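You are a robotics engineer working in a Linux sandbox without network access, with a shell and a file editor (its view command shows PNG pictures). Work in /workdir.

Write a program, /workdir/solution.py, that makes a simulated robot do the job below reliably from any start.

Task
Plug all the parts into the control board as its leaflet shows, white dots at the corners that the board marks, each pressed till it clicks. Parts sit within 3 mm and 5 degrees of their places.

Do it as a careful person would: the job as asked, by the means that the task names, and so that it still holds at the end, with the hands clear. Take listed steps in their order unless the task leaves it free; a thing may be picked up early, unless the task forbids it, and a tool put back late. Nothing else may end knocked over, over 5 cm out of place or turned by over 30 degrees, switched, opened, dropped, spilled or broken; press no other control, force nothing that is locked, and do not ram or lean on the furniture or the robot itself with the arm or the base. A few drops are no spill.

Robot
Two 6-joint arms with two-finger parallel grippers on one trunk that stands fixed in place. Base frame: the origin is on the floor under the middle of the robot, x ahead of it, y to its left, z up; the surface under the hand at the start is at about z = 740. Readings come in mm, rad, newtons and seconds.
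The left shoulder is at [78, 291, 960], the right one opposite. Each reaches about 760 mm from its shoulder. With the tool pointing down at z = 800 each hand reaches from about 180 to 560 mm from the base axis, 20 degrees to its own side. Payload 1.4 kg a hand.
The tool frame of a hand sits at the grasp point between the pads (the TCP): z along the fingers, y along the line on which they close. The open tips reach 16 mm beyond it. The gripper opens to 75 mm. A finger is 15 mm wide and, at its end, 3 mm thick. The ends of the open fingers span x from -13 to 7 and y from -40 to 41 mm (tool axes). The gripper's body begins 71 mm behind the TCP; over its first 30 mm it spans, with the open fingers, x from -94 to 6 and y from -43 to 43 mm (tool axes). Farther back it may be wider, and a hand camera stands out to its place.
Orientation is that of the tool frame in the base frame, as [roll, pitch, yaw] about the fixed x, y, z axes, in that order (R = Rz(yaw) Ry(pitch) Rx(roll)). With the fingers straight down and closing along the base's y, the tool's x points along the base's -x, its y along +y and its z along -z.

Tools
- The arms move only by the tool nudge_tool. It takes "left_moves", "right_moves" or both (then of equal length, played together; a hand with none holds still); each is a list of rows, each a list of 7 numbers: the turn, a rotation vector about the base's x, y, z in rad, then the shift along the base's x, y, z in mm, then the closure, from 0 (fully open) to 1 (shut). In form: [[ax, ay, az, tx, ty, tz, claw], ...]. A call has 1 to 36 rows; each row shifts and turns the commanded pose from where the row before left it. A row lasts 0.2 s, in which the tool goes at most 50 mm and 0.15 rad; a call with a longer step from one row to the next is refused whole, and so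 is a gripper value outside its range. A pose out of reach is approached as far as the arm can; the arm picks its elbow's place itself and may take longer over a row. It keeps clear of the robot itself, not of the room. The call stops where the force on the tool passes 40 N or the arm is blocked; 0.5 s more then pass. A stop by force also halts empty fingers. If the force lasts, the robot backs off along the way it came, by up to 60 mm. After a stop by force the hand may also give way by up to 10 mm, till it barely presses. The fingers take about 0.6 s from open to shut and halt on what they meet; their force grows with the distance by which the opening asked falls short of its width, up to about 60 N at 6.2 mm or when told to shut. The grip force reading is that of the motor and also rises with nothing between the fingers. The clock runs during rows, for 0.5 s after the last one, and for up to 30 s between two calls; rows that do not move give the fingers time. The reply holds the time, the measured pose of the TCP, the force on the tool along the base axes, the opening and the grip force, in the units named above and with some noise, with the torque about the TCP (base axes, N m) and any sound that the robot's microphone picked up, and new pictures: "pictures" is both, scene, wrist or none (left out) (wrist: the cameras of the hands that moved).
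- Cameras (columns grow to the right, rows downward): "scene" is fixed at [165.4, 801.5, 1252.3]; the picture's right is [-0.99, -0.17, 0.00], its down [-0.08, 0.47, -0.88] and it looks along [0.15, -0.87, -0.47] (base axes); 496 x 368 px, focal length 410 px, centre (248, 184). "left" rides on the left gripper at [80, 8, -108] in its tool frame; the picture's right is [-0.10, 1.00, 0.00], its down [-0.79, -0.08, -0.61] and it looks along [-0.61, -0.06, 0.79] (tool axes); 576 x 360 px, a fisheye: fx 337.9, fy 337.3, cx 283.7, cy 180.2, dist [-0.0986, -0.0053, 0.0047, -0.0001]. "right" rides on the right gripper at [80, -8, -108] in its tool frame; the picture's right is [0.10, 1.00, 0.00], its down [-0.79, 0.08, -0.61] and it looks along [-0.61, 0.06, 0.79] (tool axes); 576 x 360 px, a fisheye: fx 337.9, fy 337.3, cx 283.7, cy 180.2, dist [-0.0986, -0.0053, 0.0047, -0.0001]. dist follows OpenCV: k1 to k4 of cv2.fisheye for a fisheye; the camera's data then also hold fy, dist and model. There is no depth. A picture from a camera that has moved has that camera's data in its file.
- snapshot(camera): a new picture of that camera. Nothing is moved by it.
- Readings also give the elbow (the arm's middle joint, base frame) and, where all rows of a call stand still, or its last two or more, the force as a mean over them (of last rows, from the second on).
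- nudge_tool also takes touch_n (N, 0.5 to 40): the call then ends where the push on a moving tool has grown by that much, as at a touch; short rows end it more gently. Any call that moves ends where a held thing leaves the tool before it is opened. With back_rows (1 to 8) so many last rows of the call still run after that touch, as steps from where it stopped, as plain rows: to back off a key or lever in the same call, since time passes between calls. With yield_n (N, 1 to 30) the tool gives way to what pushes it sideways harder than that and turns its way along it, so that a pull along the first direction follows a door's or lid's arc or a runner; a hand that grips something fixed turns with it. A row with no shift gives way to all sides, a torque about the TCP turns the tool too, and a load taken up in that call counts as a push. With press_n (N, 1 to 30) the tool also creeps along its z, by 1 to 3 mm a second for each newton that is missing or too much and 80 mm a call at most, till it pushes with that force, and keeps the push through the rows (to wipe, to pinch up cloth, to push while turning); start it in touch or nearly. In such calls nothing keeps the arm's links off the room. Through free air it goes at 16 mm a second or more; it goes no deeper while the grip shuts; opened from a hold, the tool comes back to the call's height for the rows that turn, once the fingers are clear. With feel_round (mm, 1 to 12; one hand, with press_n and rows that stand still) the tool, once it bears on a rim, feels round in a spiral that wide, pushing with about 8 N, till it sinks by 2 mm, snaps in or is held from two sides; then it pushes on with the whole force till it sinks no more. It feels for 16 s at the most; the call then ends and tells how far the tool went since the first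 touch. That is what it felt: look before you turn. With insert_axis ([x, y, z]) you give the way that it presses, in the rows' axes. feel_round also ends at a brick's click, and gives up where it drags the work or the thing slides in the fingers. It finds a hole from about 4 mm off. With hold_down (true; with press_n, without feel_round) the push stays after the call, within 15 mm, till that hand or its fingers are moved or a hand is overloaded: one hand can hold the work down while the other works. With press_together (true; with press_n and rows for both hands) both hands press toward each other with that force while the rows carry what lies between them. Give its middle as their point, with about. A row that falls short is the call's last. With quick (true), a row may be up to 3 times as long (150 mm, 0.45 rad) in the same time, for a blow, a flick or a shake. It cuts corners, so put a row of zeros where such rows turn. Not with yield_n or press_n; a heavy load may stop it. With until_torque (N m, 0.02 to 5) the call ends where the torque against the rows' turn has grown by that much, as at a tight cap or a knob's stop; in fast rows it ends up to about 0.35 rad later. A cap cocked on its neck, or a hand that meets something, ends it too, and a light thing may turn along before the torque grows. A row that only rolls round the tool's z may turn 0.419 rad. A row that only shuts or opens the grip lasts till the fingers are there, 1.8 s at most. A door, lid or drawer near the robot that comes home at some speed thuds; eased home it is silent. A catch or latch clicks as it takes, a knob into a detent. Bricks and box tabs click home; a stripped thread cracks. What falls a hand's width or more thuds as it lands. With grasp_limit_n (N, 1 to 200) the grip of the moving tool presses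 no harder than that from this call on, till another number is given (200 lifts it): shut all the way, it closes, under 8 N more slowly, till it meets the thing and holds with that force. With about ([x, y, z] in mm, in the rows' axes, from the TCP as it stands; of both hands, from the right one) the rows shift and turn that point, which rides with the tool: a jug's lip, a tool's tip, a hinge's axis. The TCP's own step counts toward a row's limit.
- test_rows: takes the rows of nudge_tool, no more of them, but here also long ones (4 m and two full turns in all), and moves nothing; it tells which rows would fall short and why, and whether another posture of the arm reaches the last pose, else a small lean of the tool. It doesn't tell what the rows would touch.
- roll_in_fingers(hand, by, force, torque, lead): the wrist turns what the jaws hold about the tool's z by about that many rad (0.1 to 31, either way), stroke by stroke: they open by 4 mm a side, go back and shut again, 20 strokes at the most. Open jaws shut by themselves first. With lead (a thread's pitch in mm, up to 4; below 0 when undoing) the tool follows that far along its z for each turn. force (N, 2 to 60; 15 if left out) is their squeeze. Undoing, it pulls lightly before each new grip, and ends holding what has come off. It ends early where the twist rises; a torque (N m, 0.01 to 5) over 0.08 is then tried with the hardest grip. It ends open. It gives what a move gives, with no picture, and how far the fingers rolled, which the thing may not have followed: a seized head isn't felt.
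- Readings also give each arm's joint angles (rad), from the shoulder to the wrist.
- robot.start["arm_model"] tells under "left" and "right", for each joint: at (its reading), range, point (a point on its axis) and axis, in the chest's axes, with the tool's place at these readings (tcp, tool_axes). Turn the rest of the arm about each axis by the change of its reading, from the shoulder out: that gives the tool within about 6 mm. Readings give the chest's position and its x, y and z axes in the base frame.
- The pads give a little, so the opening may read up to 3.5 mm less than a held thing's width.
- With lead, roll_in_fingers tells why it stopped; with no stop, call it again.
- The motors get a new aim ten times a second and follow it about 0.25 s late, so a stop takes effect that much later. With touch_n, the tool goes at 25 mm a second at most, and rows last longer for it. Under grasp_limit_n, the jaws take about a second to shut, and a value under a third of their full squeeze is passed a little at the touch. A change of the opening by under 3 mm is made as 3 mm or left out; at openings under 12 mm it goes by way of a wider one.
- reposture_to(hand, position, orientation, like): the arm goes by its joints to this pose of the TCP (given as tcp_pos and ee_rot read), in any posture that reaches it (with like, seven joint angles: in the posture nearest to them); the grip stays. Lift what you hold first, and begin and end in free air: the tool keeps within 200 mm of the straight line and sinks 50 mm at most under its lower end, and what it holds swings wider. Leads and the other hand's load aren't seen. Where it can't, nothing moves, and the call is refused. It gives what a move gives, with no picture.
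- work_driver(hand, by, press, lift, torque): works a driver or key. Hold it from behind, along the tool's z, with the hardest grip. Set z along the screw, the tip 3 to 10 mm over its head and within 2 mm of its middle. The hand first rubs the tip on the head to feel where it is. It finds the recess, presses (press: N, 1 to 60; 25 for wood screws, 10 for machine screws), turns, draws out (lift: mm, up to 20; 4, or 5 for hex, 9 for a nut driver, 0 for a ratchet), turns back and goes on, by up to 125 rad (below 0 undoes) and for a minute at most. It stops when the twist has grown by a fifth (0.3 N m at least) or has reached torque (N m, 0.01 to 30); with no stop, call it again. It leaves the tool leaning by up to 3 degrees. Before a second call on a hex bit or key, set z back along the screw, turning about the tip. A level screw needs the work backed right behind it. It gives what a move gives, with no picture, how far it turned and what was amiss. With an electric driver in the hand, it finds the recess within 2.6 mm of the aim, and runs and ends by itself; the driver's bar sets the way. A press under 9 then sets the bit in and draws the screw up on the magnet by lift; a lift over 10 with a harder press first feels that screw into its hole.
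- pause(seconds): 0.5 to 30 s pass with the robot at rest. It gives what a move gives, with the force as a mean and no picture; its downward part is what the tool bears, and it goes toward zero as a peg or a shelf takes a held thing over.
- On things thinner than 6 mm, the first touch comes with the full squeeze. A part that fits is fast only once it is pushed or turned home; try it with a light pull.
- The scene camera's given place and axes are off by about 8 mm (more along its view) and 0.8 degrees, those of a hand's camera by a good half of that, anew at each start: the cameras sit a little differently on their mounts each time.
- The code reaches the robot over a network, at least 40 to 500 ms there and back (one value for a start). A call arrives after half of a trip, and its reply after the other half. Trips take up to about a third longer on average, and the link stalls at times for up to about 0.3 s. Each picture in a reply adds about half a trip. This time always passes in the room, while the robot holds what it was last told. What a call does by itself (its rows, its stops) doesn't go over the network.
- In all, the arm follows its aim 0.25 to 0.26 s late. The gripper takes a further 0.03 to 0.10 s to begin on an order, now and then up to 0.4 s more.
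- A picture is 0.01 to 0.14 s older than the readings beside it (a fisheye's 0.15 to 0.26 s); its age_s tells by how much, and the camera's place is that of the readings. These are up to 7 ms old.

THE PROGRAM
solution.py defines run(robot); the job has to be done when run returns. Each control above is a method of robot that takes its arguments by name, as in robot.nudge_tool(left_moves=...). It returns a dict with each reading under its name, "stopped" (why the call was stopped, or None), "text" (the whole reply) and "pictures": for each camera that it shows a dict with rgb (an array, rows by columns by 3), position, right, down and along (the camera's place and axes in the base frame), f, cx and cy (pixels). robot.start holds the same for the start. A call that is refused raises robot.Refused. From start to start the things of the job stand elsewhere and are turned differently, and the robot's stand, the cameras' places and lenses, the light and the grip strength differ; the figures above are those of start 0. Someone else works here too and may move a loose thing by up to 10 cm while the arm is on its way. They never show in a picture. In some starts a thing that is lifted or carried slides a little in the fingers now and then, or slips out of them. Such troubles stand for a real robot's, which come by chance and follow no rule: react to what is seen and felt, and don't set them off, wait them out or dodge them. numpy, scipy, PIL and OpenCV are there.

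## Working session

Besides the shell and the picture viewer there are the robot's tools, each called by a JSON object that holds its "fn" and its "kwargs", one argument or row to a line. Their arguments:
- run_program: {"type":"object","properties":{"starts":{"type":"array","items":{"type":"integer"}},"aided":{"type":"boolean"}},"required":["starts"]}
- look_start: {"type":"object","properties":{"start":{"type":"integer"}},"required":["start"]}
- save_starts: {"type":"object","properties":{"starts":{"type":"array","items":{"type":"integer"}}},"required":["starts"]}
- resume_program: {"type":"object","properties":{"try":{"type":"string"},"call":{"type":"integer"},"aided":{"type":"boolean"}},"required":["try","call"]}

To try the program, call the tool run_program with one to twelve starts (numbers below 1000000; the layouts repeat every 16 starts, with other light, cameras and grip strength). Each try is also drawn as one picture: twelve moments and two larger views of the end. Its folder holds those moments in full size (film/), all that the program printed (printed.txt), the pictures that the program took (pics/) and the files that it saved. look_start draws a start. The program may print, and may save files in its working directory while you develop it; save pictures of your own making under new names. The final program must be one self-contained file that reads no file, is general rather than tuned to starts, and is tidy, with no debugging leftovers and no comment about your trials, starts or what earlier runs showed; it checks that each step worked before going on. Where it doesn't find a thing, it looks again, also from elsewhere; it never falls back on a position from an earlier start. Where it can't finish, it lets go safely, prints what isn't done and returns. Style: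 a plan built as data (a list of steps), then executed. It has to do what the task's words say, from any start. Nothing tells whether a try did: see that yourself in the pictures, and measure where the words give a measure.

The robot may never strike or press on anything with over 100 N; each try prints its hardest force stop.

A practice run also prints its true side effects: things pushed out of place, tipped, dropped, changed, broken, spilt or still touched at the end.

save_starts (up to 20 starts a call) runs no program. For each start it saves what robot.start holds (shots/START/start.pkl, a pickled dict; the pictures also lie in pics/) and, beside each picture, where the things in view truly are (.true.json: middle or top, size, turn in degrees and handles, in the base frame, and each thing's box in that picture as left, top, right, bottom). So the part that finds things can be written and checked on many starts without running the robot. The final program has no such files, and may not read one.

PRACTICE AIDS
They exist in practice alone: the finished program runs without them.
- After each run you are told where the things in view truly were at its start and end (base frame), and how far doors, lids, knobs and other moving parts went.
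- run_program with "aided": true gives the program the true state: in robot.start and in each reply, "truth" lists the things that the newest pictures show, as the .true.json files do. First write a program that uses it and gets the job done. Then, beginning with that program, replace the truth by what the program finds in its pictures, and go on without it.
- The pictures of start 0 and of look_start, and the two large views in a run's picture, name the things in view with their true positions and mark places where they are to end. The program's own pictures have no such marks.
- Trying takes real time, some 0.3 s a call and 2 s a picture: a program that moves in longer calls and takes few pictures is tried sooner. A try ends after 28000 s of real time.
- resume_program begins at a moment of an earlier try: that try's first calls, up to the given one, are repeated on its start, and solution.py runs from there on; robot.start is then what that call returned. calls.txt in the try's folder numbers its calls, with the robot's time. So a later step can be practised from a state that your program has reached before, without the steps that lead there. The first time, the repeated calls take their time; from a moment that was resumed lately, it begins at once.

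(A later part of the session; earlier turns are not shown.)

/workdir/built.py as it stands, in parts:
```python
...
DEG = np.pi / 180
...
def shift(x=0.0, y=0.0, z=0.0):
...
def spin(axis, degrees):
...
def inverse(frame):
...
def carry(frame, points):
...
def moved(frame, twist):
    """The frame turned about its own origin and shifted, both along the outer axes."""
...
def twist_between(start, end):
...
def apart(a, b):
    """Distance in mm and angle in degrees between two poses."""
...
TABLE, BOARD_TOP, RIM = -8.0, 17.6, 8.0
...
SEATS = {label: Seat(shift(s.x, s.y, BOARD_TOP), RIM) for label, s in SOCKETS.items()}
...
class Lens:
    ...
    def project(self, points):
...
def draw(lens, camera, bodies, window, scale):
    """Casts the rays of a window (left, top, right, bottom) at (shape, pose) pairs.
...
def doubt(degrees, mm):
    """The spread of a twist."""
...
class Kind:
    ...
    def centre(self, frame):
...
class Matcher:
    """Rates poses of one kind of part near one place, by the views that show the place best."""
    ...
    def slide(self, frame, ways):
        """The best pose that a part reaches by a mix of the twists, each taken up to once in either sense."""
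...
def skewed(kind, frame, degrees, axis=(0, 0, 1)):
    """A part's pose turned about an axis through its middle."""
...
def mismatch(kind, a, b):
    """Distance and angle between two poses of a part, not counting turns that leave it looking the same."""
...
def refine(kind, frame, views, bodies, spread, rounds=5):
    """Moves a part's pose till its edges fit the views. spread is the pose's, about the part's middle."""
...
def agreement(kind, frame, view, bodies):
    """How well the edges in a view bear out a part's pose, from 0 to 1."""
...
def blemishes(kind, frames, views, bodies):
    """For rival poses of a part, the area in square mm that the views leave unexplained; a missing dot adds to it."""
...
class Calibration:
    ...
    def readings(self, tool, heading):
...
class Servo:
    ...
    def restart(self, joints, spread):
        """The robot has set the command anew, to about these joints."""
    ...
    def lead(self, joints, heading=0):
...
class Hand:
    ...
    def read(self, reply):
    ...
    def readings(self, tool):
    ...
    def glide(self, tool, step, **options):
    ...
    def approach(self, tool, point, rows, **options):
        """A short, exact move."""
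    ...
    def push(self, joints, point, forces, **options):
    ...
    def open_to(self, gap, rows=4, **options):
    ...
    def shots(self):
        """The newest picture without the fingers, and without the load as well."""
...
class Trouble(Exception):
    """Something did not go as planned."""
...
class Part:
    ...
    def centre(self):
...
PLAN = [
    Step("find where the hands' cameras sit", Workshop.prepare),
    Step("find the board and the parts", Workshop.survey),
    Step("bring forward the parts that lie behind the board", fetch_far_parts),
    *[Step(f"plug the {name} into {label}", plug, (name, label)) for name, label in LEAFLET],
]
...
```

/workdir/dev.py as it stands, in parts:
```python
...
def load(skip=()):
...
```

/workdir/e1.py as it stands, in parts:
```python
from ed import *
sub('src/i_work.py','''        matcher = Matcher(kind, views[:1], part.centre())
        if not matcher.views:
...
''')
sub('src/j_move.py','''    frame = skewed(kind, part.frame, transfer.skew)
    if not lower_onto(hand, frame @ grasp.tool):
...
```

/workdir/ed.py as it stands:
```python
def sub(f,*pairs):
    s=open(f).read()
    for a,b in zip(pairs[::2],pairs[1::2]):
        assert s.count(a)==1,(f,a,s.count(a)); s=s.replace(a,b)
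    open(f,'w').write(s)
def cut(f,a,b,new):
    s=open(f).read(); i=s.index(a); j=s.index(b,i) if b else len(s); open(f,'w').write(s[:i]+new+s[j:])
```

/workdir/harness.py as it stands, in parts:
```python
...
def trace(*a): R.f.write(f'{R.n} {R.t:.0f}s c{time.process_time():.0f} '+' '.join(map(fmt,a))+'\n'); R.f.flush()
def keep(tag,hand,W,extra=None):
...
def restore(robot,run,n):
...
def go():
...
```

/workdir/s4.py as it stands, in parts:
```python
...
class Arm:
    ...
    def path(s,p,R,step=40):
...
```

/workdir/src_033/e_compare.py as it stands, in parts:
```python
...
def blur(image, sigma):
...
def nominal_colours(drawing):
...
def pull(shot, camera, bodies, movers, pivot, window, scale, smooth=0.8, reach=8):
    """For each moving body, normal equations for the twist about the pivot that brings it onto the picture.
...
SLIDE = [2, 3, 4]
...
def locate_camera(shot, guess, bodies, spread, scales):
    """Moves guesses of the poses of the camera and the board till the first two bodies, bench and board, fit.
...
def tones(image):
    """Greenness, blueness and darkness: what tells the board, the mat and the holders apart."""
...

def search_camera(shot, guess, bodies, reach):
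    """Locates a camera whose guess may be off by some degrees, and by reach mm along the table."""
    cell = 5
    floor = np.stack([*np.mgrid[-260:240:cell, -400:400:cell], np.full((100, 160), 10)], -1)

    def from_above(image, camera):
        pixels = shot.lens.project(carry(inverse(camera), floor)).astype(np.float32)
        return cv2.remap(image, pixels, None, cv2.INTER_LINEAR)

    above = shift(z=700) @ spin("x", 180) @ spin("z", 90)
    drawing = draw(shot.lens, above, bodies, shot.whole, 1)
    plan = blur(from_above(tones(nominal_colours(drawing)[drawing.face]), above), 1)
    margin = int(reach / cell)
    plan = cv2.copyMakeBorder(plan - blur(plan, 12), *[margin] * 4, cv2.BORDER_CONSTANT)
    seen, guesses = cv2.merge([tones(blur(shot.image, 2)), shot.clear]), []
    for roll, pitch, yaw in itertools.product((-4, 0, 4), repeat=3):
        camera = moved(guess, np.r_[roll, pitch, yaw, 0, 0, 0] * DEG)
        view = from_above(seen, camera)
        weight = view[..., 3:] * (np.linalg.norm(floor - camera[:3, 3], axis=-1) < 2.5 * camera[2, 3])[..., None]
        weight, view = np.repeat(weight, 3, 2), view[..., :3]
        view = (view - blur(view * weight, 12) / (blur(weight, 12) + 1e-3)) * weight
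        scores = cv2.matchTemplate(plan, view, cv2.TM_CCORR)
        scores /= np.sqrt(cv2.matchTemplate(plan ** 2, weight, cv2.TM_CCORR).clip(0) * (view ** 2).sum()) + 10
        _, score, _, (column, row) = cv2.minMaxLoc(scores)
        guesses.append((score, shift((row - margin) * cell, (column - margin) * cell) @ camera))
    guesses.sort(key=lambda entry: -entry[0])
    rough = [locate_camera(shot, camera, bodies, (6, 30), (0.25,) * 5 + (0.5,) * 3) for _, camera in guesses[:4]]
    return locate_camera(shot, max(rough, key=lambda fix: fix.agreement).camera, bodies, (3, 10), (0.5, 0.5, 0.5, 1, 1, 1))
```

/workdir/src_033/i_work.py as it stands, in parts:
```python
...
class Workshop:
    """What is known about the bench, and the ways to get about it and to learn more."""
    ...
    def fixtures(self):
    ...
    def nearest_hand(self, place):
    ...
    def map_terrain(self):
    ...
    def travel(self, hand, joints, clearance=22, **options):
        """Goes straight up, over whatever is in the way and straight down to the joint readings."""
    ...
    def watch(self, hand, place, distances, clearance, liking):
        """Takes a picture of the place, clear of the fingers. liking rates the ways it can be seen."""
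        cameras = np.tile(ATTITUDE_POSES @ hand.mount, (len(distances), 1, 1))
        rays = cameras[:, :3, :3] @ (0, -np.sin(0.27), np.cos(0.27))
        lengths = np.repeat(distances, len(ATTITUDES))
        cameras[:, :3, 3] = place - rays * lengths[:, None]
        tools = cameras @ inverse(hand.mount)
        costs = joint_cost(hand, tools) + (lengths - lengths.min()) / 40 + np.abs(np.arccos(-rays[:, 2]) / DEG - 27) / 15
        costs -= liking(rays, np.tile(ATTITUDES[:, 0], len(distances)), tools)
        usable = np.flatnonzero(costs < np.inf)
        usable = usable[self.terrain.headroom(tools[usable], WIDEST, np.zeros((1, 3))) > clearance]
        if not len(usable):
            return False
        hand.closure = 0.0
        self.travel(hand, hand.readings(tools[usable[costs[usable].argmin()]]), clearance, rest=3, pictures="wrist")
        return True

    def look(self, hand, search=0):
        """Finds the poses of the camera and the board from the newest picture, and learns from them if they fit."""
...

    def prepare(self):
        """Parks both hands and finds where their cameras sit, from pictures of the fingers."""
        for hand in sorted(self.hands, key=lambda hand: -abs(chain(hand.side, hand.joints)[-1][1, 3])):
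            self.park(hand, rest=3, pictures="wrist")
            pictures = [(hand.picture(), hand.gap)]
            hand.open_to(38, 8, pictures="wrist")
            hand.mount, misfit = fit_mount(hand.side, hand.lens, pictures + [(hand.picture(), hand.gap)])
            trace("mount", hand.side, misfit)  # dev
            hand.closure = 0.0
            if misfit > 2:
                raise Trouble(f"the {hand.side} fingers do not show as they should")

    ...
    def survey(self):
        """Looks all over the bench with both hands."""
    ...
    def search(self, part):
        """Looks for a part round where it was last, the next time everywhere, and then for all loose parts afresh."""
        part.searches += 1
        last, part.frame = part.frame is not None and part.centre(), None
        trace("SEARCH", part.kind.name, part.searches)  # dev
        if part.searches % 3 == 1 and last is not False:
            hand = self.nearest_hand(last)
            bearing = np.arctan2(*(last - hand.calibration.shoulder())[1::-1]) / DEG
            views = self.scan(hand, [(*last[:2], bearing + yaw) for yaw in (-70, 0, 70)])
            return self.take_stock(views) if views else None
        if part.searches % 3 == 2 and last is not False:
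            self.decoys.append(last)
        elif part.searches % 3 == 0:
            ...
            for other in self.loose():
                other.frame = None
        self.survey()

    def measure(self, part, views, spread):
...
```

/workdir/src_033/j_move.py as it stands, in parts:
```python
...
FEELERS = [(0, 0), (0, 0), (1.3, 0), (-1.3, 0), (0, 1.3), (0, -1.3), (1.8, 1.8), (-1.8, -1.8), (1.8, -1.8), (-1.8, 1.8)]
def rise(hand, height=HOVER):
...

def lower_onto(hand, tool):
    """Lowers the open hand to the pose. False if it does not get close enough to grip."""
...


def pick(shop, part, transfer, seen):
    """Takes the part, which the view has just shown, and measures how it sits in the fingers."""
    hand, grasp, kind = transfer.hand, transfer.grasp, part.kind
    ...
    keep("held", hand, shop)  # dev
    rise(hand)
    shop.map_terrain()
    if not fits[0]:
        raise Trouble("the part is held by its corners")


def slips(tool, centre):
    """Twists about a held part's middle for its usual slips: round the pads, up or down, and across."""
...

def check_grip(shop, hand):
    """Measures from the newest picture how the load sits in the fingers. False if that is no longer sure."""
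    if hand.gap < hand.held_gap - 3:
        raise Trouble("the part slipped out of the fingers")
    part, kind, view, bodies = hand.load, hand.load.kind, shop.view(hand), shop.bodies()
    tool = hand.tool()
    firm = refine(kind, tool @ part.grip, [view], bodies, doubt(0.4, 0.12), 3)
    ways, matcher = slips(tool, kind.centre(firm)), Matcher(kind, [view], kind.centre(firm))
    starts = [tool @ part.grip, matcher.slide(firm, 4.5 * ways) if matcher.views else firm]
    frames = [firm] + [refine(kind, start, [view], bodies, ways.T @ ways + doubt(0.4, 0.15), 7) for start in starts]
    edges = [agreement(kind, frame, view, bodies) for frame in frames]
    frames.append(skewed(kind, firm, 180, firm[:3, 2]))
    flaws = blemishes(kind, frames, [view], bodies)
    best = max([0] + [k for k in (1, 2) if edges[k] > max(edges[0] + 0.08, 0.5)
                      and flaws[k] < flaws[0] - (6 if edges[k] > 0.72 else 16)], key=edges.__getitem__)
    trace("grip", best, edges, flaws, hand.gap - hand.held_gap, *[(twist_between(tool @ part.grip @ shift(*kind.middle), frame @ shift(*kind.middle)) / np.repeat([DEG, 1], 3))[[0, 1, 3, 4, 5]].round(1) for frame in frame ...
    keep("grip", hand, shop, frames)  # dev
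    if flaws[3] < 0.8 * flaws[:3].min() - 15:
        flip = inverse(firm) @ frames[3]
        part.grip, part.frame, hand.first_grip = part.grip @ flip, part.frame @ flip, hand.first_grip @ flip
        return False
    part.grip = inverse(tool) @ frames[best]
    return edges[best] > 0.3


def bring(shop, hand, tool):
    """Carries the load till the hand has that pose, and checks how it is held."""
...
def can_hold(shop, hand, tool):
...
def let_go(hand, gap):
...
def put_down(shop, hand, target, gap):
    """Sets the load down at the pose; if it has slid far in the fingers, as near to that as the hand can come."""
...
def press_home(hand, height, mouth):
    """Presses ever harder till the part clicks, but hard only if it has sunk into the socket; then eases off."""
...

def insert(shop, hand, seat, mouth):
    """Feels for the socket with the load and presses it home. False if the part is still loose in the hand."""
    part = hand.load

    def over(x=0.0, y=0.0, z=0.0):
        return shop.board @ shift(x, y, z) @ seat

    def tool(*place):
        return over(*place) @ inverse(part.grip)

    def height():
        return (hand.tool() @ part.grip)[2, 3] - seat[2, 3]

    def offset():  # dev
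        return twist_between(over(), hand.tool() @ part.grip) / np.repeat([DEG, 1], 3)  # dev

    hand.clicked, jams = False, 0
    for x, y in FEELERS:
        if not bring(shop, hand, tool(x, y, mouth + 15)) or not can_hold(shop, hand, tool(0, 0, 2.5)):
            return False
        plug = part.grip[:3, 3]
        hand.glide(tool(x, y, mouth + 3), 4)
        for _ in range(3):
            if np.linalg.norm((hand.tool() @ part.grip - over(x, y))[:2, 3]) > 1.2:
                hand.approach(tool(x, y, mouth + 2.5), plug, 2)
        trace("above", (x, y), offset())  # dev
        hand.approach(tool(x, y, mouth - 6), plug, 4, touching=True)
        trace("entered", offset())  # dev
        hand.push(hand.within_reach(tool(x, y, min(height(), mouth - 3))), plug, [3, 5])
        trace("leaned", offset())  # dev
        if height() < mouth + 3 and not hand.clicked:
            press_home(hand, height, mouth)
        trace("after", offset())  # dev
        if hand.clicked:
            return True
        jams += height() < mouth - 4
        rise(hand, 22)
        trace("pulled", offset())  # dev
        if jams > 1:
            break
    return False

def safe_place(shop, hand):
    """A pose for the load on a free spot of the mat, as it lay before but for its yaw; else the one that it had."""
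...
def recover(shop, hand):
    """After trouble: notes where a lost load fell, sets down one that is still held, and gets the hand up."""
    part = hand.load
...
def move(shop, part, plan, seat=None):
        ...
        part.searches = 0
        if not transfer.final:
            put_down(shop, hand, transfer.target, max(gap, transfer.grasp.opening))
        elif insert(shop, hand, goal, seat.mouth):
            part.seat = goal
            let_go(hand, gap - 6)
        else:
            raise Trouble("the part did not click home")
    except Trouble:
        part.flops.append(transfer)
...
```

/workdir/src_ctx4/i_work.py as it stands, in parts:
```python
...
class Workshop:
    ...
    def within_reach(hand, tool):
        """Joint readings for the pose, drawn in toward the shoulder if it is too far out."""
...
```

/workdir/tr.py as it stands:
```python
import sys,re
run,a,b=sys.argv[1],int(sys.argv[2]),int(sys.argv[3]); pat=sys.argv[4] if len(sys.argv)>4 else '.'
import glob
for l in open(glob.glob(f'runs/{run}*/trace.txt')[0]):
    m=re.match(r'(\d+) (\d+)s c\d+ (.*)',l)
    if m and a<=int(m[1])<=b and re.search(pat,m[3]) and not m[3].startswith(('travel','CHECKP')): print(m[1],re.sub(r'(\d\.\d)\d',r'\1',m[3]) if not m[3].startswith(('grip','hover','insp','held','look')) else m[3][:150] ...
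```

```bash
cd /workdir; cat t38.py t39.py t43.py; python3 tr.py 034_start73 270 345 | grep -v miss | cut -c1-220
```

```text
"""hypotheses of check_grip, on real first checks and with faked slides"""
from ev import *
import sys,glob,pickle
cv2.setNumThreads(1)
TW=np.repeat([DEG,1],3); out=[]; rng=np.random.default_rng(int(sys.argv[1]))
for r in sorted(glob.glob('runs/03[24]_*'))[int(sys.argv[1])::2]:
    run=r[5:]; helds=[int(l.split()[0]) for l in open(r+'/trace.txt') if l.split()[3]=='held']; last=-1
    for n,kind,frame,bodies,d in cases(run,'grip'):
        h=max(x for x in helds if x<n)
        if h==last or run=='034_start73' and n>320: continue
        last=h; tool=d['tool']; view=View(shot_of(d),d['cam'],bodies)
        for fake in (0,1):
            ways=slips(tool,kind.centre(frame)); f=frame
            if fake:
                truth=frames[0]; a=rng.choice([0,1])*rng.uniform(-20,20); s=rng.uniform(2,6)
                w=ways[1]*np.sign(ways[1][5])
                f=moved(truth@shift(*kind.middle),ways[0]*a/6+w*s/2.5)@shift(*-kind.middle)
            firm=refine(kind,f,[view],bodies,doubt(0.4,0.12),3)
            ways,matcher=slips(tool,kind.centre(firm)),Matcher(kind,[view],kind.centre(firm))
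            starts=[f,matcher.slide(firm,4.5*ways) if matcher.views else firm]
            frames=[firm,refine(kind,firm,[view],bodies,doubt(0.4,0.5),4)]+[refine(kind,s_,[view],bodies,ways.T@ways+doubt(0.4,0.15),7) for s_ in starts]
            ref=truth if fake else frame
            out.append(dict(run=run,n=n,kind=kind.name,fake=fake,edges=[agreement(kind,x,view,bodies) for x in frames],flaws=blemishes(kind,frames,[view],bodies),
                col=matcher.rate(np.array(frames))[1] if matcher.views else np.zeros(4),err=[(np.linalg.norm(x[:3,3]-ref[:3,3]),mismatch(kind,x,ref)[1]) for x in frames],
                move=[mismatch(kind,x,f) for x in frames],tw=[twist_between(ref@shift(*kind.middle),x@shift(*kind.middle))/TW for x in frames]))
pickle.dump(out,open(f't38_{sys.argv[1]}.pkl','wb'))
import pickle,numpy as np
O=pickle.load(open('t38_0.pkl','rb'))+pickle.load(open('t38_1.pkl','rb'))
for o in O:
    for k in('edges','flaws','err','move','col'): o[k]=np.array(o[k])
real=[o for o in O if not o['fake']]; fake=[o for o in O if o['fake']]
def old(o):
    e,f=o['edges'],o['flaws']
    return max([0]+[k for k in(2,3) if e[k]>max(e[0]+.08,.5) and f[k]<f[0]-(6 if e[k]>.72 else 16)],key=e.__getitem__)
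def rule(de,df,emin,base=(.05,5),pm=0):
    def g(o):
        e,f=o['edges'],o['flaws']
        b=1 if e[1]>e[0]+base[0] and f[1]<f[0]-base[1] else 0
        eb,fb=max(e[:2]),min(f[:2])
        c=[k for k in(2,3) if e[k]>max(eb+de,emin) and f[k]<fb-df]
        return min(c,key=lambda k:f[k]-100*e[k]+pm*(o['move'][k][0]*2+o['move'][k][1])) if c else b
    return g
def rate(name,g):
    r=np.array([o['err'][g(o)] for o in real]); f=np.array([o['err'][g(o)] for o in fake]); doubt=np.array([o['edges'][g(o)]<=.3 for o in fake]); d0=sum(o['edges'][g(o)]<=.3 for o in real)
    good=(f[:,0]<2.5)&(f[:,1]<7)
    print(name,'real: moved>2.5mm/7deg',((r[:,0]>2.5)|(r[:,1]>7)).sum(),'/',len(r),'shift',sum(g(o)==1 for o in real),'unsure',d0,'| fake good',good.mean().round(2),'flagged',(doubt&~good).mean().round(2),'bad',(~good&~doubt).mean().round(2))
if __name__=='__main__':
    rate('old',old); rate('none',lambda o:0)
    for de,df,em in((.08,10,.5),(.12,15,.6),(.15,20,.6),(.2,20,.6),(.2,30,.6),(.25,30,.6),(.15,30,.65),(.1,40,.6)):
        for pm in(0,1): rate(f'{de} {df} {em} {pm}',rule(de,df,em,pm=pm))
    print(np.percentile([o['edges'][0] for o in real],[1,3,5,10,25,50]),np.percentile([max(o['edges'][:2]) for o in real],[1,3,5,10,25,50]),np.percentile([max(o['edges'][:2]) for o in fake],[10,25,50,75,90]))
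    g=rule(.12,15,.6,pm=1)
    for o in real:
        if g(o)>1: print(o['run'],o['n'],o['kind'],g(o),o['edges'].round(2),o['flaws'].round(),o['move'][g(o)].round(1))
import glob,numpy as np
from cl import calls
R=[]
for f in sorted(glob.glob('runs/02[37]_*/trace.txt')+glob.glob('runs/03[2-9]_*/trace.txt')):
    C=calls(f.split('/')[1])
    for l in open(f):
        w=l.split()
        if len(w)>3 and w[3]=='held':
            n=int(w[0]); name,k,r=C[n+1]; s='left' if 'left_moves' in k else 'right'
            R.append((round(35-r[s+'_tcp_pos'][2]+C[n][2][s+'_tcp_pos'][2],1),r[s+'_wrist_force'][2],f[5:16].replace('start','')+':'+w[0]))
R.sort(reverse=True); print(len(R),R[:8]); print(sorted(R,key=lambda r:r[1])[:6]); print(np.percentile([r[0] for r in R],[10,50,90]))
270 look right 0.73 [1.35 0.21] [0.06 -0.71 1.25]
270 grip 0 [0.78 0.78 0.78] [242.11 240.88 243.10 301.93] 0.00 [0.10 -0.00 0.00 -0.00 0.00] [0.50 -0.00 0.10 -0.10 -0.20] [0.40 -0.10 0.10 0.20 0.80]
271 above [0 0] [-0.2 -0.0 0.0 0.1 -0.4 10.7]
272 entered [0.0 0.0 0.0 1.0 -0.2 5.0]
273 leaned [-0.5 0.0 -0.0 0.1 -2.6 2.6]
275 pressed 14 -0.7 False [0.5 0.6 12.4]
277 pressed 21 -2.7 True [-0.7 0.6 19.6]
278 after [-0.4 -0.1 -0.1 0.4 -2.0 0.1]
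280 DONE plug the orange terminal into POWER
281 look right 0.83 [0.92 0.44] [0.14 0.75 0.50]
281 inspect green terminal 0.61 0.87 [1.33 0.85] True
281 PLAN green terminal right False 8.9 y 50.0 -40.0 0 [19.7 0.0 21.9] [-114.2 90.3 7.5]
282 look right 0.78 [1.63 0.34] [0.11 0.22 0.48]
282 hover 0.61 0.85 [-0.00 0.00 -0.39 0.01 -0.02 0.00]
283 down [0.9 1.1 1.7]
284 down [1.3 -0.4 1.0]
285 down [1.2 -0.2 1.1]
286 closed 14.0 15.2
286 look right 0.76 [0.80 0.50] [-0.31 -0.38 0.95]
286 held True 0.71 0.75 [-0.17 0.02 0.17 0.56 0.51 0.06]
288 look right 0.87 [3.19 0.79] [-0.20 0.41 0.36]
288 grip 0 [0.77 0.76 0.72] [62.69 60.64 61.25 88.90] 0.00 [0.20 -0.20 -0.10 -0.20 -0.10] [-3.20 0.80 -0.20 -0.60 -2.00] [-7.20 1.70 -0.60 -1.80 1.10]
289 put [1.1 0.1 0.3 1.4 1.9 1.3]
293 look left 0.79 [1.35 0.07] [-0.14 -0.09 1.32]
293 inspect green terminal 0.52 0.76 [4.05 4.09] True
293 PLAN green terminal left True 1.8 y 30.0 30.0 0 [-3.2 0.0 27.9] [-129.8 -107.5 11.2]
294 look left 0.78 [0.74 0.17] [-0.14 0.16 0.94]
294 hover 0.60 0.79 [-0.00 -0.00 -1.74 0.43 -0.19 -0.01]
295 down [-0.0 -0.2 -0.9]
296 closed 14.0 15.2
296 look left 0.75 [0.98 0.05] [0.01 -0.32 0.86]
296 held True 0.59 0.65 [0.00 -0.00 -0.08 -0.31 -1.12 0.03]
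298 look left 0.75 [0.60 0.17] [-0.14 -0.02 0.75]
298 grip 2 [0.77 0.83 0.86] [101.13 64.06 64.00 95.11] 0.00 [-0.00 0.00 0.10 -0.10 0.10] [-0.10 -6.00 1.80 -0.10 -0.80] [-0.00 14.30 -1.20 -0.00 1.80]
300 above [0 0] [-0.3 0.5 0.3 -0.1 0.7 10.0]
301 entered [-0.0 0.5 0.1 0.0 1.4 8.0]
302 leaned [0.0 0.7 0.0 -0.5 1.2 7.6]
304 pressed 14 4.0 False [0.5 -0.4 11.7]
306 STOPPED stopped in row 4 (left hand): the arm was blocked; the commanded pose is now the measured one
306 pressed 21 7.9 False [0.0 0.5 3.3]
307 after [0.0 0.4 0.0 -0.2 0.6 9.4]
308 pulled [-0.2 -0.0 0.0 1.8 -0.2 29.7]
309 look left 0.74 [1.09 0.35] [-0.33 0.23 0.78]
309 grip 0 [0.81 0.81 0.86] [164.29 198.24 168.88 246.33] 0.00 [0.00 -0.30 -0.10 -0.00 -0.40] [0.00 -5.30 1.10 0.00 -1.10] [0.00 10.30 1.30 -0.00 -2.10]
310 above [0 0] [-0.0 0.1 0.0 -0.5 0.2 10.5]
311 entered [0.1 0.2 0.1 -0.9 0.9 7.9]
312 leaned [0.2 0.4 0.0 -2.2 0.4 7.1]
314 pressed 14 3.8 False [0.7 -0.9 11.1]
316 STOPPED stopped in row 4 (left hand): the arm was blocked; the commanded pose is now the measured one
316 pressed 21 3.0 False [-0.5 0.5 1.6]
318 STOPPED stopped in row 7 (left hand): the arm was blocked; the commanded pose is now the measured one
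318 pressed 27 1.6 False [0.5 -0.3 0.5]
320 STOPPED stopped in row 8 (left hand): the arm was blocked; the commanded pose is now the measured one
320 pressed 32 1.4 False [0.2 0.9 2.2]
322 STOPPED stopped in row 8 (left hand): the arm was blocked; the commanded pose is now the measured one
322 pressed 32 0.7 False [0.1 1.0 1.8]
323 after [-0.4 0.4 0.4 -4.0 0.9 2.7]
324 pulled [0.0 2.0 1.1 -8.1 3.0 4.4]
325 look left 0.53 [1.94 0.36] [0.99 -5.14 2.32]
325 grip 2 [0.65 0.79 0.89] [131.45 77.09 72.91 124.22] 0.00 [0.00 0.00 0.10 -0.00 0.40] [-0.10 7.90 -1.20 -0.10 1.70] [-0.30 13.40 0.00 -0.00 1.40]
325 TROUBLE the part did not click home
327 look left 0.50 [1.27 0.31] [1.00 -5.08 2.79]
327 grip 2 [0.44 0.30 0.57] [280.29 282.02 261.95 285.57] 0.00 [-0.10 -0.10 -0.10 0.00 -0.10] [1.70 2.00 -1.00 0.70 -0.50] [-13.70 -16.20 0.80 -0.70 -2.10
328 put [0.1 -1.3 2.2 9.2 3.8 17.1]
331 look left 0.40 [1.20 0.25] [1.16 -5.46 2.14]
331 inspect green terminal 0.16 0.14 [18.57 154.71] True
331 SEARCH green terminal 1
332 look left 0.38 [1.96 0.25] [1.17 -4.67 2.19]
332 look left 0.36 [4.51 0.68] [1.06 -3.32 1.44]
333 look left 0.48 [1.99 0.19] [1.08 -4.68 2.57]
334 look left 0.45 [1.20 0.15] [1.14 -4.44 1.77]
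334 look left 0.45 [1.16 0.16] [1.15 -4.50 1.76]
334 gone red fuse [-190.5 35.5 1.0]
334 gone orange fuse [-117.3 -50.8 4.3]
334 gone green fuse [-177.9 -54.1 4.2]
334 found green terminal [0.1 [-210.5 180.3 5.5] [-1.0 -0.0 -0.0]]
334 found red fuse [0.0 [-153.4 156.4 7.4] [0.9 -0.0 0.4]]
334 found orange fuse [0.4 [-175.9 28.5 14.0] [-0.7 -0.3 0.5]]
334 found green fuse [0.3 [-105.0 110.0 15.4] [0.9 -0.1 0.1]]
336 look right 0.85 [0.83 0.31] [1.15 -4.45 1.66]
336 inspect green terminal 0.58 0.85 [0.49 3.15] True
336 PLAN green terminal right False 10.3 y -0.0 0.0 0 [21.9 0.0 14.2] [-57.0 -182.1 7.5]
337 look right 0.69 [0.26 0.28] [1.37 -3.44 1.35]
337 hover 0.63 0.84 [0.00 -0.00 0.20 0.09 0.02 0.01]
338 down [-0.1 -0.5 -0.8]
339 closed 14.0 15.2
339 look right 0.73 [0.83 0.13] [1.65 -2.36 1.62]
339 held True 0.75 0.76 [0.04 -0.06 0.63 0.00 -0.26 0.00]
341 look right 0.64 [1.08 0.25] [1.61 -2.41 1.54]
341 grip 0 [0.73 0.75 0.70] [149.71 147.15 146.60 170.26] 0.00 [0.00 -0.00 -0.00 0.10 0.00] [4.50 -0.10 -0.10 0.80 -0.50] [-17.40 0.20 0.10 -0.30 1.50]
342 put [0.0 0.0 -0.0 -0.6 1.0 0.9]
345 look right 0.80 [1.42 0.34] [1.62 -2.44 1.82]
345 inspect green terminal 0.61 0.86 [3.00 0.18] True
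345 PLAN green terminal right False 6.2 y -35.0 55.0 0 [13.8 0.0 26.2] [-141.6 -234.2 7.5]
```

```bash
cd /workdir; cat > e9.py <<'EOF'
from ed import *
cut('src/j_move.py','def check_grip','def bring','''def check_grip(shop, hand):
    """Measures from the newest picture how the load sits in the fingers. False if it has slid far or does not show well."""
    if hand.gap < hand.held_gap - 3:
        raise Trouble("the part slipped out of the fingers")
    part, kind, view, bodies = hand.load, hand.load.kind, shop.view(hand), shop.bodies()
    expected = hand.tool() @ part.grip
    firm = refine(kind, expected, [view], bodies, doubt(0.4, 0.12), 3)
    ways, matcher = slips(hand.tool(), kind.centre(firm)), Matcher(kind, [view], kind.centre(firm))
    frames = [firm, refine(kind, firm, [view], bodies, doubt(0.4, 0.5), 4)]
    frames += [refine(kind, start, [view], bodies, ways.T @ ways + doubt(0.4, 0.15), 7)
               for start in (expected, matcher.slide(firm, 4.5 * ways) if matcher.views else firm)]
    edges = np.array([agreement(kind, frame, view, bodies) for frame in frames])
    frames.append(skewed(kind, firm, 180, firm[:3, 2]))
    flaws = blemishes(kind, frames, [view], bodies)
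    best = (edges - flaws[:4] / 200 - (0, 0.15, 0.35, 0.4)).argmax()
    trace("grip", best, edges, flaws.round(), hand.gap - hand.held_gap, (twist_between(expected @ shift(*kind.middle), frames[best] @ shift(*kind.middle)) / np.repeat([DEG, 1], 3)).round(1))  # dev
    keep("grip", hand, shop, frames)  # dev
    if flaws[4] < 0.8 * flaws[:4].min() - 15:
        flip = inverse(firm) @ frames[4]
        part.grip, part.frame, hand.first_grip = part.grip @ flip, part.frame @ flip, hand.first_grip @ flip
        return False
    part.grip = inverse(hand.tool()) @ frames[best]
    return edges[best] > 0.4 and np.less(mismatch(kind, frames[best], expected), (2.5, 7)).all()


''')
EOF
python3 e9.py; python3 dev.py; cat > solution.py <<'EOF'
import sys; sys.path.insert(0,"/workdir")
from harness import *
import harness
def tr(h,tag):
    for t in h.reply.get('truth') or []:
        if 'green' in t['name'] and 'fuse' not in t['name'] or 'board' in t['name']: trace('T',tag,{k:v for k,v in t.items() if k not in('box','size','handles')})
def run(robot):
    W,left=restore(robot,'034_start73',280)
    h=W.hands[0]
    for x in W.hands: x.read(robot.start); x.servo.restart(x.joints+x.servo.lead(x.joints),0.4*DEG)
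    h.parked=False; W.hands[1].parked=True; h.closure=1
    d=pickle.load(open('/workdir/runs/034_start73/keep/0309_grip.pkl','rb'))
    for q,(n,f,g,s) in zip(W.parts,d['parts']):
        if not s: q.frame,q.grip=f,g
        if g is not None: h.load=q
    part=h.load; h.held_gap=h.gap
    h.open_to(0,2,pictures='both'); tr(h,'start')
    g=h.gap
    h.open_to(g+8,5,pictures='both'); tr(h,'opened')
    h.open_to(g+8,5,pictures='both'); tr(h,'opened2')
    h.open_to(0,4,pictures='both'); tr(h,'closed')
    height=lambda:(h.tool()@part.grip)[2,3]-BOARD_TOP
    h.clicked=False
    press_home(h,height,8)
    h.open_to(0,2,pictures='both'); tr(h,'pressed')
    h.open_to(g+8,5,pictures='both'); tr(h,'opened3')
    print(h.clicked)
EOF
```

```text
(no output)
```

{"fn": "resume_program", "kwargs": {
  "try": "034_start73",
  "call": 323,
  "aided": true
}}

```text
start 73: the program ran to its end; ended at 1098 s after 11 calls; force stops 0; side effects: none; picture: runs/035_start73/film.png
truly, at the start (base frame, mm): processor module middle [308.0, 51.0, 758.0], turned 122.0 degrees; regulator module middle [337.0, 140.0, 757.0], turned 41.0 degrees; receiver module middle [598.0, -134.0, 758.0], turned -168.0 degrees; motor driver middle [468.0, 100.0, 756.0], turned 107.0 degrees; motor driver middle [273.0, 175.0, 748.0], turned 112.0 degrees; plug-in relay middle [510.0, 213.0, 756.0], turned 128.0 degrees; plug-in relay middle [289.0, -170.0, 756.0], turned -174.0 degrees; green blade fuse middle [287.0, -125.0, 752.0], turned 117.0 degrees; orange blade fuse middle [348.0, -122.0, 752.0], turned 153.0 degrees; red blade fuse middle [275.0, -35.0, 749.0], turned -179.0 degrees; two-way terminal block middle [350.0, 20.0, 755.0], turned -20.0 degrees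; two-way terminal block middle [408.0, -253.0, 755.0], turned 149.0 degrees; three-way terminal block middle [473.0, -237.0, 755.0], turned -113.0 degrees; four-way terminal block middle [610.0, -343.0, 755.0], turned 95.0 degrees; speed knob middle [320.0, 211.0, 756.0], turned 26.0 degrees; control board middle [465.0, -70.0, 768.0], turned -90.0 degrees
truly, at the end (base frame, mm): processor module middle [421.0, -106.0, 775.0], turned -90.0 degrees; regulator module middle [469.0, -126.0, 775.0], turned -89.0 degrees; receiver module middle [469.0, -160.0, 776.0], turned -90.0 degrees; motor driver middle [469.0, -54.0, 777.0], turned -89.0 degrees; motor driver middle [469.0, -90.0, 777.0], turned -89.0 degrees; plug-in relay middle [469.0, -18.0, 781.0], turned 90.0 degrees; plug-in relay middle [468.0, 18.0, 781.0], turned 91.0 degrees; green blade fuse middle [287.0, -125.0, 752.0], turned 117.0 degrees; orange blade fuse middle [348.0, -122.0, 752.0], turned 152.0 degrees; red blade fuse middle [273.0, -35.0, 749.0], turned 180.0 degrees; two-way terminal block middle [513.0, 18.0, 777.0], turned -90.0 degrees; two-way terminal block middle [408.0, -253.0, 755.0], turned 149.0 degrees; three-way terminal block middle [513.0, -78.0, 777.0], turned -90.0 degrees; four-way terminal block middle [513.0, -140.0, 777.0], turned -91.0 degrees; speed knob middle [320.0, 211.0, 756.0], turned 29.0 degrees; control board middle [465.0, -70.0, 768.0], turned -90.0 degrees
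True
```

```bash
cd /workdir; cut -c1-260 runs/035_start73/trace.txt; ls runs/035_start73/pics
```

```text
281 1080s c2 T start {'name': 'control board', 'centre': [465.0, -70.0, 768.0], 'yaw': -90.0, 'tilt': 0, 'foot_top_z': [748.0, 788.0]}
282 1082s c2 T opened {'name': 'control board', 'centre': [465.0, -70.0, 768.0], 'yaw': -90.0, 'tilt': 0, 'foot_top_z': [748.0, 788.0]}
283 1085s c2 T opened2 {'name': 'control board', 'centre': [465.0, -70.0, 768.0], 'yaw': -90.0, 'tilt': 0, 'foot_top_z': [748.0, 788.0]}
284 1087s c2 T closed {'name': 'control board', 'centre': [465.0, -70.0, 768.0], 'yaw': -90.0, 'tilt': 0, 'foot_top_z': [748.0, 788.0]}
286 1090s c2 pressed 14 -3.47 False [-1.60 0.40 13.20]
288 1092s c2 STOPPED stopped in row 4 (left hand): the arm was blocked; the commanded pose is now the measured one
288 1092s c2 pressed 21 -0.13 True [-2.20 0.40 2.10]
290 1095s c2 T pressed {'name': 'control board', 'centre': [465.0, -70.0, 768.0], 'yaw': -90.0, 'tilt': 0, 'foot_top_z': [748.0, 788.0]}
291 1098s c2 T opened3 {'name': 'control board', 'centre': [465.0, -70.0, 768.0], 'yaw': -90.0, 'tilt': 0, 'foot_top_z': [748.0, 788.0]}
372_left.json
372_left.png
372_scene.json
372_scene.png
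373_left.json
373_left.png
373_scene.json
373_scene.png
374_left.json
374_left.png
374_scene.json
374_scene.png
375_left.json
375_left.png
375_scene.json
375_scene.png
381_left.json
381_left.png
381_scene.json
381_scene.png
382_left.json
382_left.png
382_scene.json
382_scene.png
```

```bash
cd /workdir; cat t40.py; python3 t40.py | cut -c1-250 | tail -50
```

```text
import glob,collections
C=collections.Counter()
for f in sorted(glob.glob('runs/02[37]_*/trace.txt')+glob.glob('runs/03[2-9]_*/trace.txt')):
    seq=[]; name=''
    def end(ok):
        global seq
        if seq:
            C[len(seq),ok]+=1
            if len(seq)>1 or not ok: print(f[5:16].replace('start',''),n0,name,ok,' | '.join(seq))
        seq=[]
    for l in open(f):
        w=l.replace('[',' ').replace(']',' ').split()
        if len(w)<4 or '034_start73' in f and int(w[0])>326: continue
        if w[3]=='PLAN': end(False); k=w[5] in('fuse','terminal'); name=w[4][:4]+(w[5][0] if k else ' ')+f' p{float(w[10+k]):.0f}'; n0=w[0]; cur=''
        if w[3]=='leaned': cur=f'{float(w[9]):.0f}'
        if w[3]=='pressed': cur+='!' if w[6]=='True' else '.'
        if w[3]=='after': seq.append(cur+f'{float(w[9]):.0f}')
        if w[3]=='pulled' and float(w[9])<15: seq[-1]+=f' STUCK{float(w[9]):.0f}'
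        if w[3]=='DONE': end(True)
print(sorted(C.items()))
023_16 145 regu  p10 True 7..8 | 5.!-1
023_16 340 greyt p55 False 7..9 | 7..9 | 7..9 | 7..9 | 7..9 | 7..9 | 7..9 | 7..9 | 7..9 | 7..9
023_16 461 greyt p55 False 7..9 | 7..9 | 6..9 | 7..9 | 7..9 | 7..9 | 7..9 | 7..9 | 7..9 | 7..9
023_28 21 proc  p0 True 7..8 | 1.!-1
023_28 187 rela  p55 True 7..9 | 6.!1
023_28 267 greyt p5 True 7..8 | 3.!-0
023_28 353 greet p-0 True 8..8 | 7..8 | 1.!0
023_28 414 greet p5 True 7..8 | 3.!0
023_29 181 rela  p0 True 5.....-1 STUCK2 | 6.!-0
023_29 244 rela  p-0 True 7..8 | 6.!0
023_29 550 knob  p45 True 10..11 | 10..11 | 10..11 | 10..11 | 10..11 | 10..11 | 5.!1
023_30 25 proc  p20 False 6..6 | 6..6 | 6..7 | 6..7 | 6..7 | 6..7 | 6..6 | 6..7 | 7..7 | 6..7
023_30 190 driv  p-5 False 0.....-6
023_30 605 oranf p55 True 7..8 | 6.!0
023_31 370 greet p-5 True 7..8 | 0.!-0
023_31 521 knob  p0 True 10..10 | 10..11 | 1.!0
027_19 60 driv  p15 True 7..8 | 4.!0
027_19 286 orant p-15 True 7..8 | 2.!1
027_19 323 greet p30 True 7..8 | 1.!1
027_22 115 regu  p20 True 9..10 | 9..10 | 9..10 | 7.!1
027_25 122 regu  p20 True 7..8 | 5.!-0
027_25 359 redf p55 True 8..9 | 7.!-0
027_25 466 knob  p40 True 9..13 | 4.!1
027_27 201 rela  p50 True 6..7 | 6..!1
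032_48 21 proc  p20 False 3.....1 | 3.....2
032_48 146 driv  p35 True 7..8 | 3.!0
032_48 372 greyt p25 True 7..8 | 1.!0
032_51 296 greyt p-10 True 8..9 | 5..2 | 7..8 | 7..8 | 9..10 | 7..9 | 7..8 | 5..1
032_54 154 regu  p20 False 10..11 | 10..10 | 9..10 | 9..10 | 10..10 | 9..10 | 10..10 | 7..7 | 8..10 | 9..10
032_58 319 greyt p30 False 7..9 | 8..10 | 8..9 | 5.....4 | 7..9 | 4.....3
032_59 318 greyt p30 True 7..8 | 4.!1
032_59 488 greet p-25 False 0.....1 | 2.....2
032_59 535 greet p-25 False 2.....4 | -4.....-3 STUCK9
032_59 582 greet p-25 False -4.....-2 STUCK15 | 1.....5 | -3.....-3
032_59 648 greet p-25 False -0.....1 STUCK15 | -5.....-5
034_72 21 proc  p-0 True 7..6 | 6..6 | 0.....0 | 6..7 | 7..7 | 2.!-1
034_72 302 greyt p20 False 10..12 | 4.....4 STUCK13 | 4.....5 | 4.....5 | 4.....5 | 4.....5 | 2.....3
034_73 117 regu  p45 True 7..9 | 6.!0
034_76 100 driv  p5 True 7..9 | 0.!-0
034_77 262 greyt p-5 True 7..8 | 4!0
034_78 21 proc  p-15 False 3.....-2 | 1.....-2
[((1, False), 1), ((1, True), 238), ((2, False), 5), ((2, True), 22), ((3, False), 1), ((3, True), 2), ((4, True), 1), ((6, False), 1), ((6, True), 1), ((7, False), 1), ((7, True), 1), ((8, True), 1), ((10, False), 4)]
```

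```bash
cd /workdir; cat > e10.py <<'EOF'
from ed import *
sub('src/j_move.py',
'''def lower_onto(hand, tool):''','''def lift(hand, height=HOVER):
    """Raises the load. If it is stuck, eases it down again and gives False."""
    start = hand.tool()
    rise(hand, height)
    trace("lifted", height, hand.tool()[2, 3] - start[2, 3], hand.reply[hand.side + "_wrist_force"][2])  # dev
    if hand.tool()[2, 3] - start[2, 3] > height - 14 or hand.reply[hand.side + "_wrist_force"][2] > -3:
        return True
    trace("STUCK")  # dev
    hand.glide(start, 7, touching=True)
    return False


def lower_onto(hand, tool):''',
'''"""Takes the part, which the view has just shown, and measures how it sits in the fingers."""''',
'''"""Grips the part, which the view has just shown, and measures how it sits in the fingers."""''',
'''    rise(hand)
    shop.map_terrain()
    if not fits[0]:''','''    shop.map_terrain()
    if not fits[0]:''',
'''    rise(hand)
    if hand.load:
        put_down(shop, hand, safe_place(shop, hand), hand.gap + 12)
''','''    if not hand.load:
        rise(hand)
    elif lift(hand):
        put_down(shop, hand, safe_place(shop, hand), hand.gap + 12)
    else:
        let_go(hand, hand.gap + 8)
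''',
'''"""After trouble: notes where a lost load fell, sets down one that is still held, and gets the hand up."""''',
'''"""After trouble: notes where a lost load fell, sets down a held one or leaves it where it sticks, and rises."""''',
'''        if not transfer.final:
            put_down(shop, hand, transfer.target, max(gap, transfer.grasp.opening))
        elif insert(shop, hand, goal, seat.mouth):
            part.seat = goal
            let_go(hand, gap - 6)
        else:
            raise Trouble("the part did not click home")
''','''        if transfer.final and insert(shop, hand, goal, seat.mouth):
            part.seat = goal
            let_go(hand, gap - 6)
        elif not transfer.final and lift(hand):
            put_down(shop, hand, transfer.target, max(gap, transfer.grasp.opening))
        else:
            raise Trouble("the part did not get to its place")
''')
cut('src/j_move.py','def insert(','def safe_place','''def insert(shop, hand, seat, mouth):
    """Takes the gripped part to its socket, feels for that and presses it home. False if it has not clicked.

    Where it sinks but will not click, the fingers open for a moment, so that it can square itself up.
    """
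    part = hand.load

    def over(x=0.0, y=0.0, z=0.0):
        return shop.board @ shift(x, y, z) @ seat

    def tool(*place):
        return over(*place) @ inverse(part.grip)

    def height():
        return (hand.tool() @ part.grip)[2, 3] - seat[2, 3]

    def offset():  # dev
        return twist_between(over(), hand.tool() @ part.grip) / np.repeat([DEG, 1], 3)  # dev

    def enter(x, y):
        plug = part.grip[:3, 3]
        hand.glide(tool(x, y, mouth + 3), 4)
        for _ in range(3):
            if np.linalg.norm((hand.tool() @ part.grip - over(x, y))[:2, 3]) > 1.2:
                hand.approach(tool(x, y, mouth + 2.5), plug, 2)
        trace("above", (x, y), offset())  # dev
        hand.approach(tool(x, y, mouth - 6), plug, 4, touching=True)
        trace("entered", offset())  # dev
        hand.push(hand.within_reach(tool(x, y, min(height(), mouth - 3))), plug, [3, 5])
        trace("leaned", offset())  # dev

    hand.clicked, jams = False, 0
    for count, (x, y) in enumerate(FEELERS):
        wedged = jams > 1 or not lift(hand, 22 if count else HOVER)
        if wedged:
            trace("REGRIP", offset())  # dev
            hand.open_to(hand.gap + 8)
            hand.open_to(0)
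        elif bring(shop, hand, tool(x, y, mouth + 15)) and can_hold(shop, hand, tool(0, 0, 2.5)):
            shop.check_board(hand)
            enter(x, y)
        else:
            break
        if height() < mouth + 3 and not hand.clicked:
            press_home(hand, height, mouth)
        trace("after", offset())  # dev
        jams += wedged or height() < mouth - 4
        if hand.clicked or jams > 2:
            break
    return hand.clicked


''')
sub('src/e_compare.py','''def search_camera(shot, guess, bodies, reach):
    """Locates a camera whose guess may be off by some degrees, and by reach mm along the table."""
    cell = 5
    floor = np.stack([*np.mgrid[-260:240:cell, -400:400:cell], np.full((100, 160), 10)], -1)

    def from_above(image, camera):
        pixels = shot.lens.project(carry(inverse(camera), floor)).astype(np.float32)
        return cv2.remap(image, pixels, None, cv2.INTER_LINEAR)

    above = shift(z=700) @ spin("x", 180) @ spin("z", 90)
    drawing = draw(shot.lens, above, bodies, shot.whole, 1)
    plan = blur(from_above(tones(nominal_colours(drawing)[drawing.face]), above), 1)
    margin = int(reach / cell)
''','''CELL = 5
FLOOR = np.stack([*np.mgrid[-260:240:CELL, -400:400:CELL], np.full((100, 160), 10)], -1)


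def from_above(image, lens, camera):
    """The image as a map of the floor."""
    return cv2.remap(image, lens.project(carry(inverse(camera), FLOOR)).astype(np.float32), None, cv2.INTER_LINEAR)


def search_camera(shot, guess, bodies, reach):
    """Locates a camera whose guess may be off by some degrees, and by reach mm along the table."""
    above = shift(z=700) @ spin("x", 180) @ spin("z", 90)
    drawing = draw(shot.lens, above, bodies, shot.whole, 1)
    plan = blur(from_above(tones(nominal_colours(drawing)[drawing.face]), shot.lens, above), 1)
    margin = int(reach / CELL)
''','view = from_above(seen, camera)','view = from_above(seen, shot.lens, camera)',
'np.linalg.norm(floor - camera[:3, 3], axis=-1) < 2.5','np.linalg.norm(FLOOR - camera[:3, 3], axis=-1) < 2.5',
'shift((row - margin) * cell, (column - margin) * cell)','shift((row - margin) * CELL, (column - margin) * CELL)')
open('src/e_compare.py','a').write('''

def search_board(shot, camera):
    """The rough pose of a board that may stand anywhere on the mat, from the green of its top."""
    green = np.float32((tones(blur(shot.image, 2)) @ (1, -1, 0) - 0.7).clip(-0.5, 0.5) * shot.clear)
    outline, guesses = np.pad(np.ones((140 // CELL + 1, 220 // CELL + 1), np.float32), 3, constant_values=-1), []
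    for yaw in range(-40, 41, 2):
        level = spin("z", yaw) @ shift(z=BOARD_TOP - FLOOR[0, 0, 2])
        scores = cv2.matchTemplate(from_above(green, shot.lens, inverse(level) @ camera), outline, cv2.TM_CCORR)
        _, score, _, (column, row) = cv2.minMaxLoc(scores)
        guesses.append((score, spin("z", yaw) @ shift(*FLOOR[row + len(outline) // 2, column + len(outline.T) // 2, :2])))
    return max(guesses, key=lambda entry: entry[0])[1]
''')
sub('src/i_work.py','''        hand.closure = 0.0
        self.travel(hand, hand.readings(tools[usable''','''        hand.closure *= bool(hand.load)
        self.travel(hand, hand.readings(tools[usable''',
'''    def prepare(self):''','''    def board_fit(self, hand):
        """How well the edges in the newest picture bear out the board's pose, from 0 to 1."""
        shot = hand.shots()[1]
        return pull(shot, hand.tool() @ hand.mount, self.bodies(), range(1, len(self.fixtures())), np.zeros(3), shot.whole, 1)[2]

    def find_board(self, hand):
        """Looks down on the board from high up, and searches for it if it has been moved. True if it has."""
        before = self.board
        if self.watch(hand, before[:3, 3], (330, 370), 60, lambda *ways: 0):
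            shot, fits = hand.shots()[1], []
            for self.board in (before, search_board(shot, hand.tool() @ hand.mount)):
                for scale in (0.25, 0.25, 0.5, 0.5):
                    self.board = locate_camera(shot, hand.tool() @ hand.mount, self.bodies(), (0.3, 1), [scale] * 3).board
                fits.append((self.board_fit(hand), self.board))
            self.board = max(fits, key=lambda fit: fit[0])[1]
            trace("BOARD", [fit[0] for fit in fits], (twist_between(np.eye(4), self.board) / np.repeat([DEG, 1], 3))[SLIDE])  # dev
            self.look(hand)
            self.map_terrain()
        return np.greater(apart(before, self.board), (5, 3)).any()

    def prepare(self):''')
EOF
python3 e10.py; grep -n "check_board" src/*.py
```

```text
src/j_move.py:210:            shop.check_board(hand)
```

```bash
cd /workdir; cat > e11.py <<'EOF'
from ed import *
sub('src/j_move.py','''        elif bring(shop, hand, tool(x, y, mouth + 15)) and can_hold(shop, hand, tool(0, 0, 2.5)):
            shop.check_board(hand)
            enter(x, y)''','''        elif arrive(x, y):
            enter(x, y)''',
'''    def enter(x, y):''','''    def arrive(x, y):
        held = bring(shop, hand, tool(x, y, mouth + 15))
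        if held and shop.board_fit(hand) < 0.55:
            shop.find_board(hand)
            held = bring(shop, hand, tool(x, y, mouth + 15))
        return held and can_hold(shop, hand, tool(0, 0, 2.5))

    def enter(x, y):''')
cut('src/i_work.py','    def board_fit','    def prepare','''    def board_fit(self, hand):
        """How well the edges in the newest picture bear out the board's pose, from 0 to 1."""
        shot, movers = hand.shots()[1], range(1, len(self.fixtures()))
        fit = pull(shot, hand.tool() @ hand.mount, self.bodies(), movers, np.zeros(3), shot.whole, 1)[2]
        trace("boardfit", fit)  # dev
        return fit

    def find_board(self, hand):
        """Looks down on the board from high up and finds it, wherever on the mat it stands now."""
        if not self.watch(hand, self.board[:3, 3], (330, 370), 60, lambda *ways: 0):
            return
        shot, camera, fits = hand.shots()[1], hand.tool() @ hand.mount, []
        for start in (self.board, search_board(shot, camera)):
            self.board = start
            for scale in (0.25, 0.25, 0.5, 0.5):
                self.board = locate_camera(shot, camera, self.bodies(), (0.3, 1), [scale] * 3).board
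            fits.append((self.board_fit(hand), self.board))
        self.board = max(fits, key=lambda fit: fit[0])[1]
        trace("BOARD", [fit[0] for fit in fits], (twist_between(np.eye(4), self.board) / np.repeat([DEG, 1], 3))[SLIDE])  # dev
        keep("board", hand, self)  # dev
        self.look(hand)
        self.map_terrain()

''')
sub('src/i_work.py','''                other.frame = None
        self.survey()''','''                other.frame = None
        self.find_board(self.nearest_hand(self.board[:3, 3]))
        self.survey()''')
EOF
python3 e11.py; python3 dev.py; cat > solution.py <<'EOF'
import sys; sys.path.insert(0,"/workdir")
from harness import *
import harness
def run(robot):
    W,left=restore(robot,'034_start73',280)
    h=W.hands[0]
    for x in W.hands: x.read(robot.start); x.servo.restart(x.joints+x.servo.lead(x.joints),0.4*DEG)
    h.parked=False; W.hands[1].parked=True; h.closure=1
    d=pickle.load(open('/workdir/runs/034_start73/keep/0309_grip.pkl','rb'))
    for q,(n,f,g,s) in zip(W.parts,d['parts']):
        if not s: q.frame,q.grip=f,g
        if g is not None: h.load=q
    part=h.load; h.held_gap=h.gap; h.first_grip=part.grip; W.board=d['board']; W.map_terrain()
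    seat=SEATS['MOTOR A']
    ok=insert(W,h,seat.frame,seat.mouth); print('insert',ok)
    if not ok: return
    part.seat=seat.frame
    h.glide(shift(50,8,1)@moved(h.tool(),np.r_[0,0,8*DEG,0,0,0]),4,touching=True)
    h.open_to(h.gap+6,pictures='both')
    for t in h.reply.get('truth') or []:
        if 'board' in t['name']: trace('T',t['centre'],t['yaw'])
    let_go(h,h.gap+2)
    built.Workshop.__init__=lambda *a:None; built.resumed=lambda *a:(W,PLAN[-(left-1):][:2]); go()
EOF
```

```text
(no output)
```

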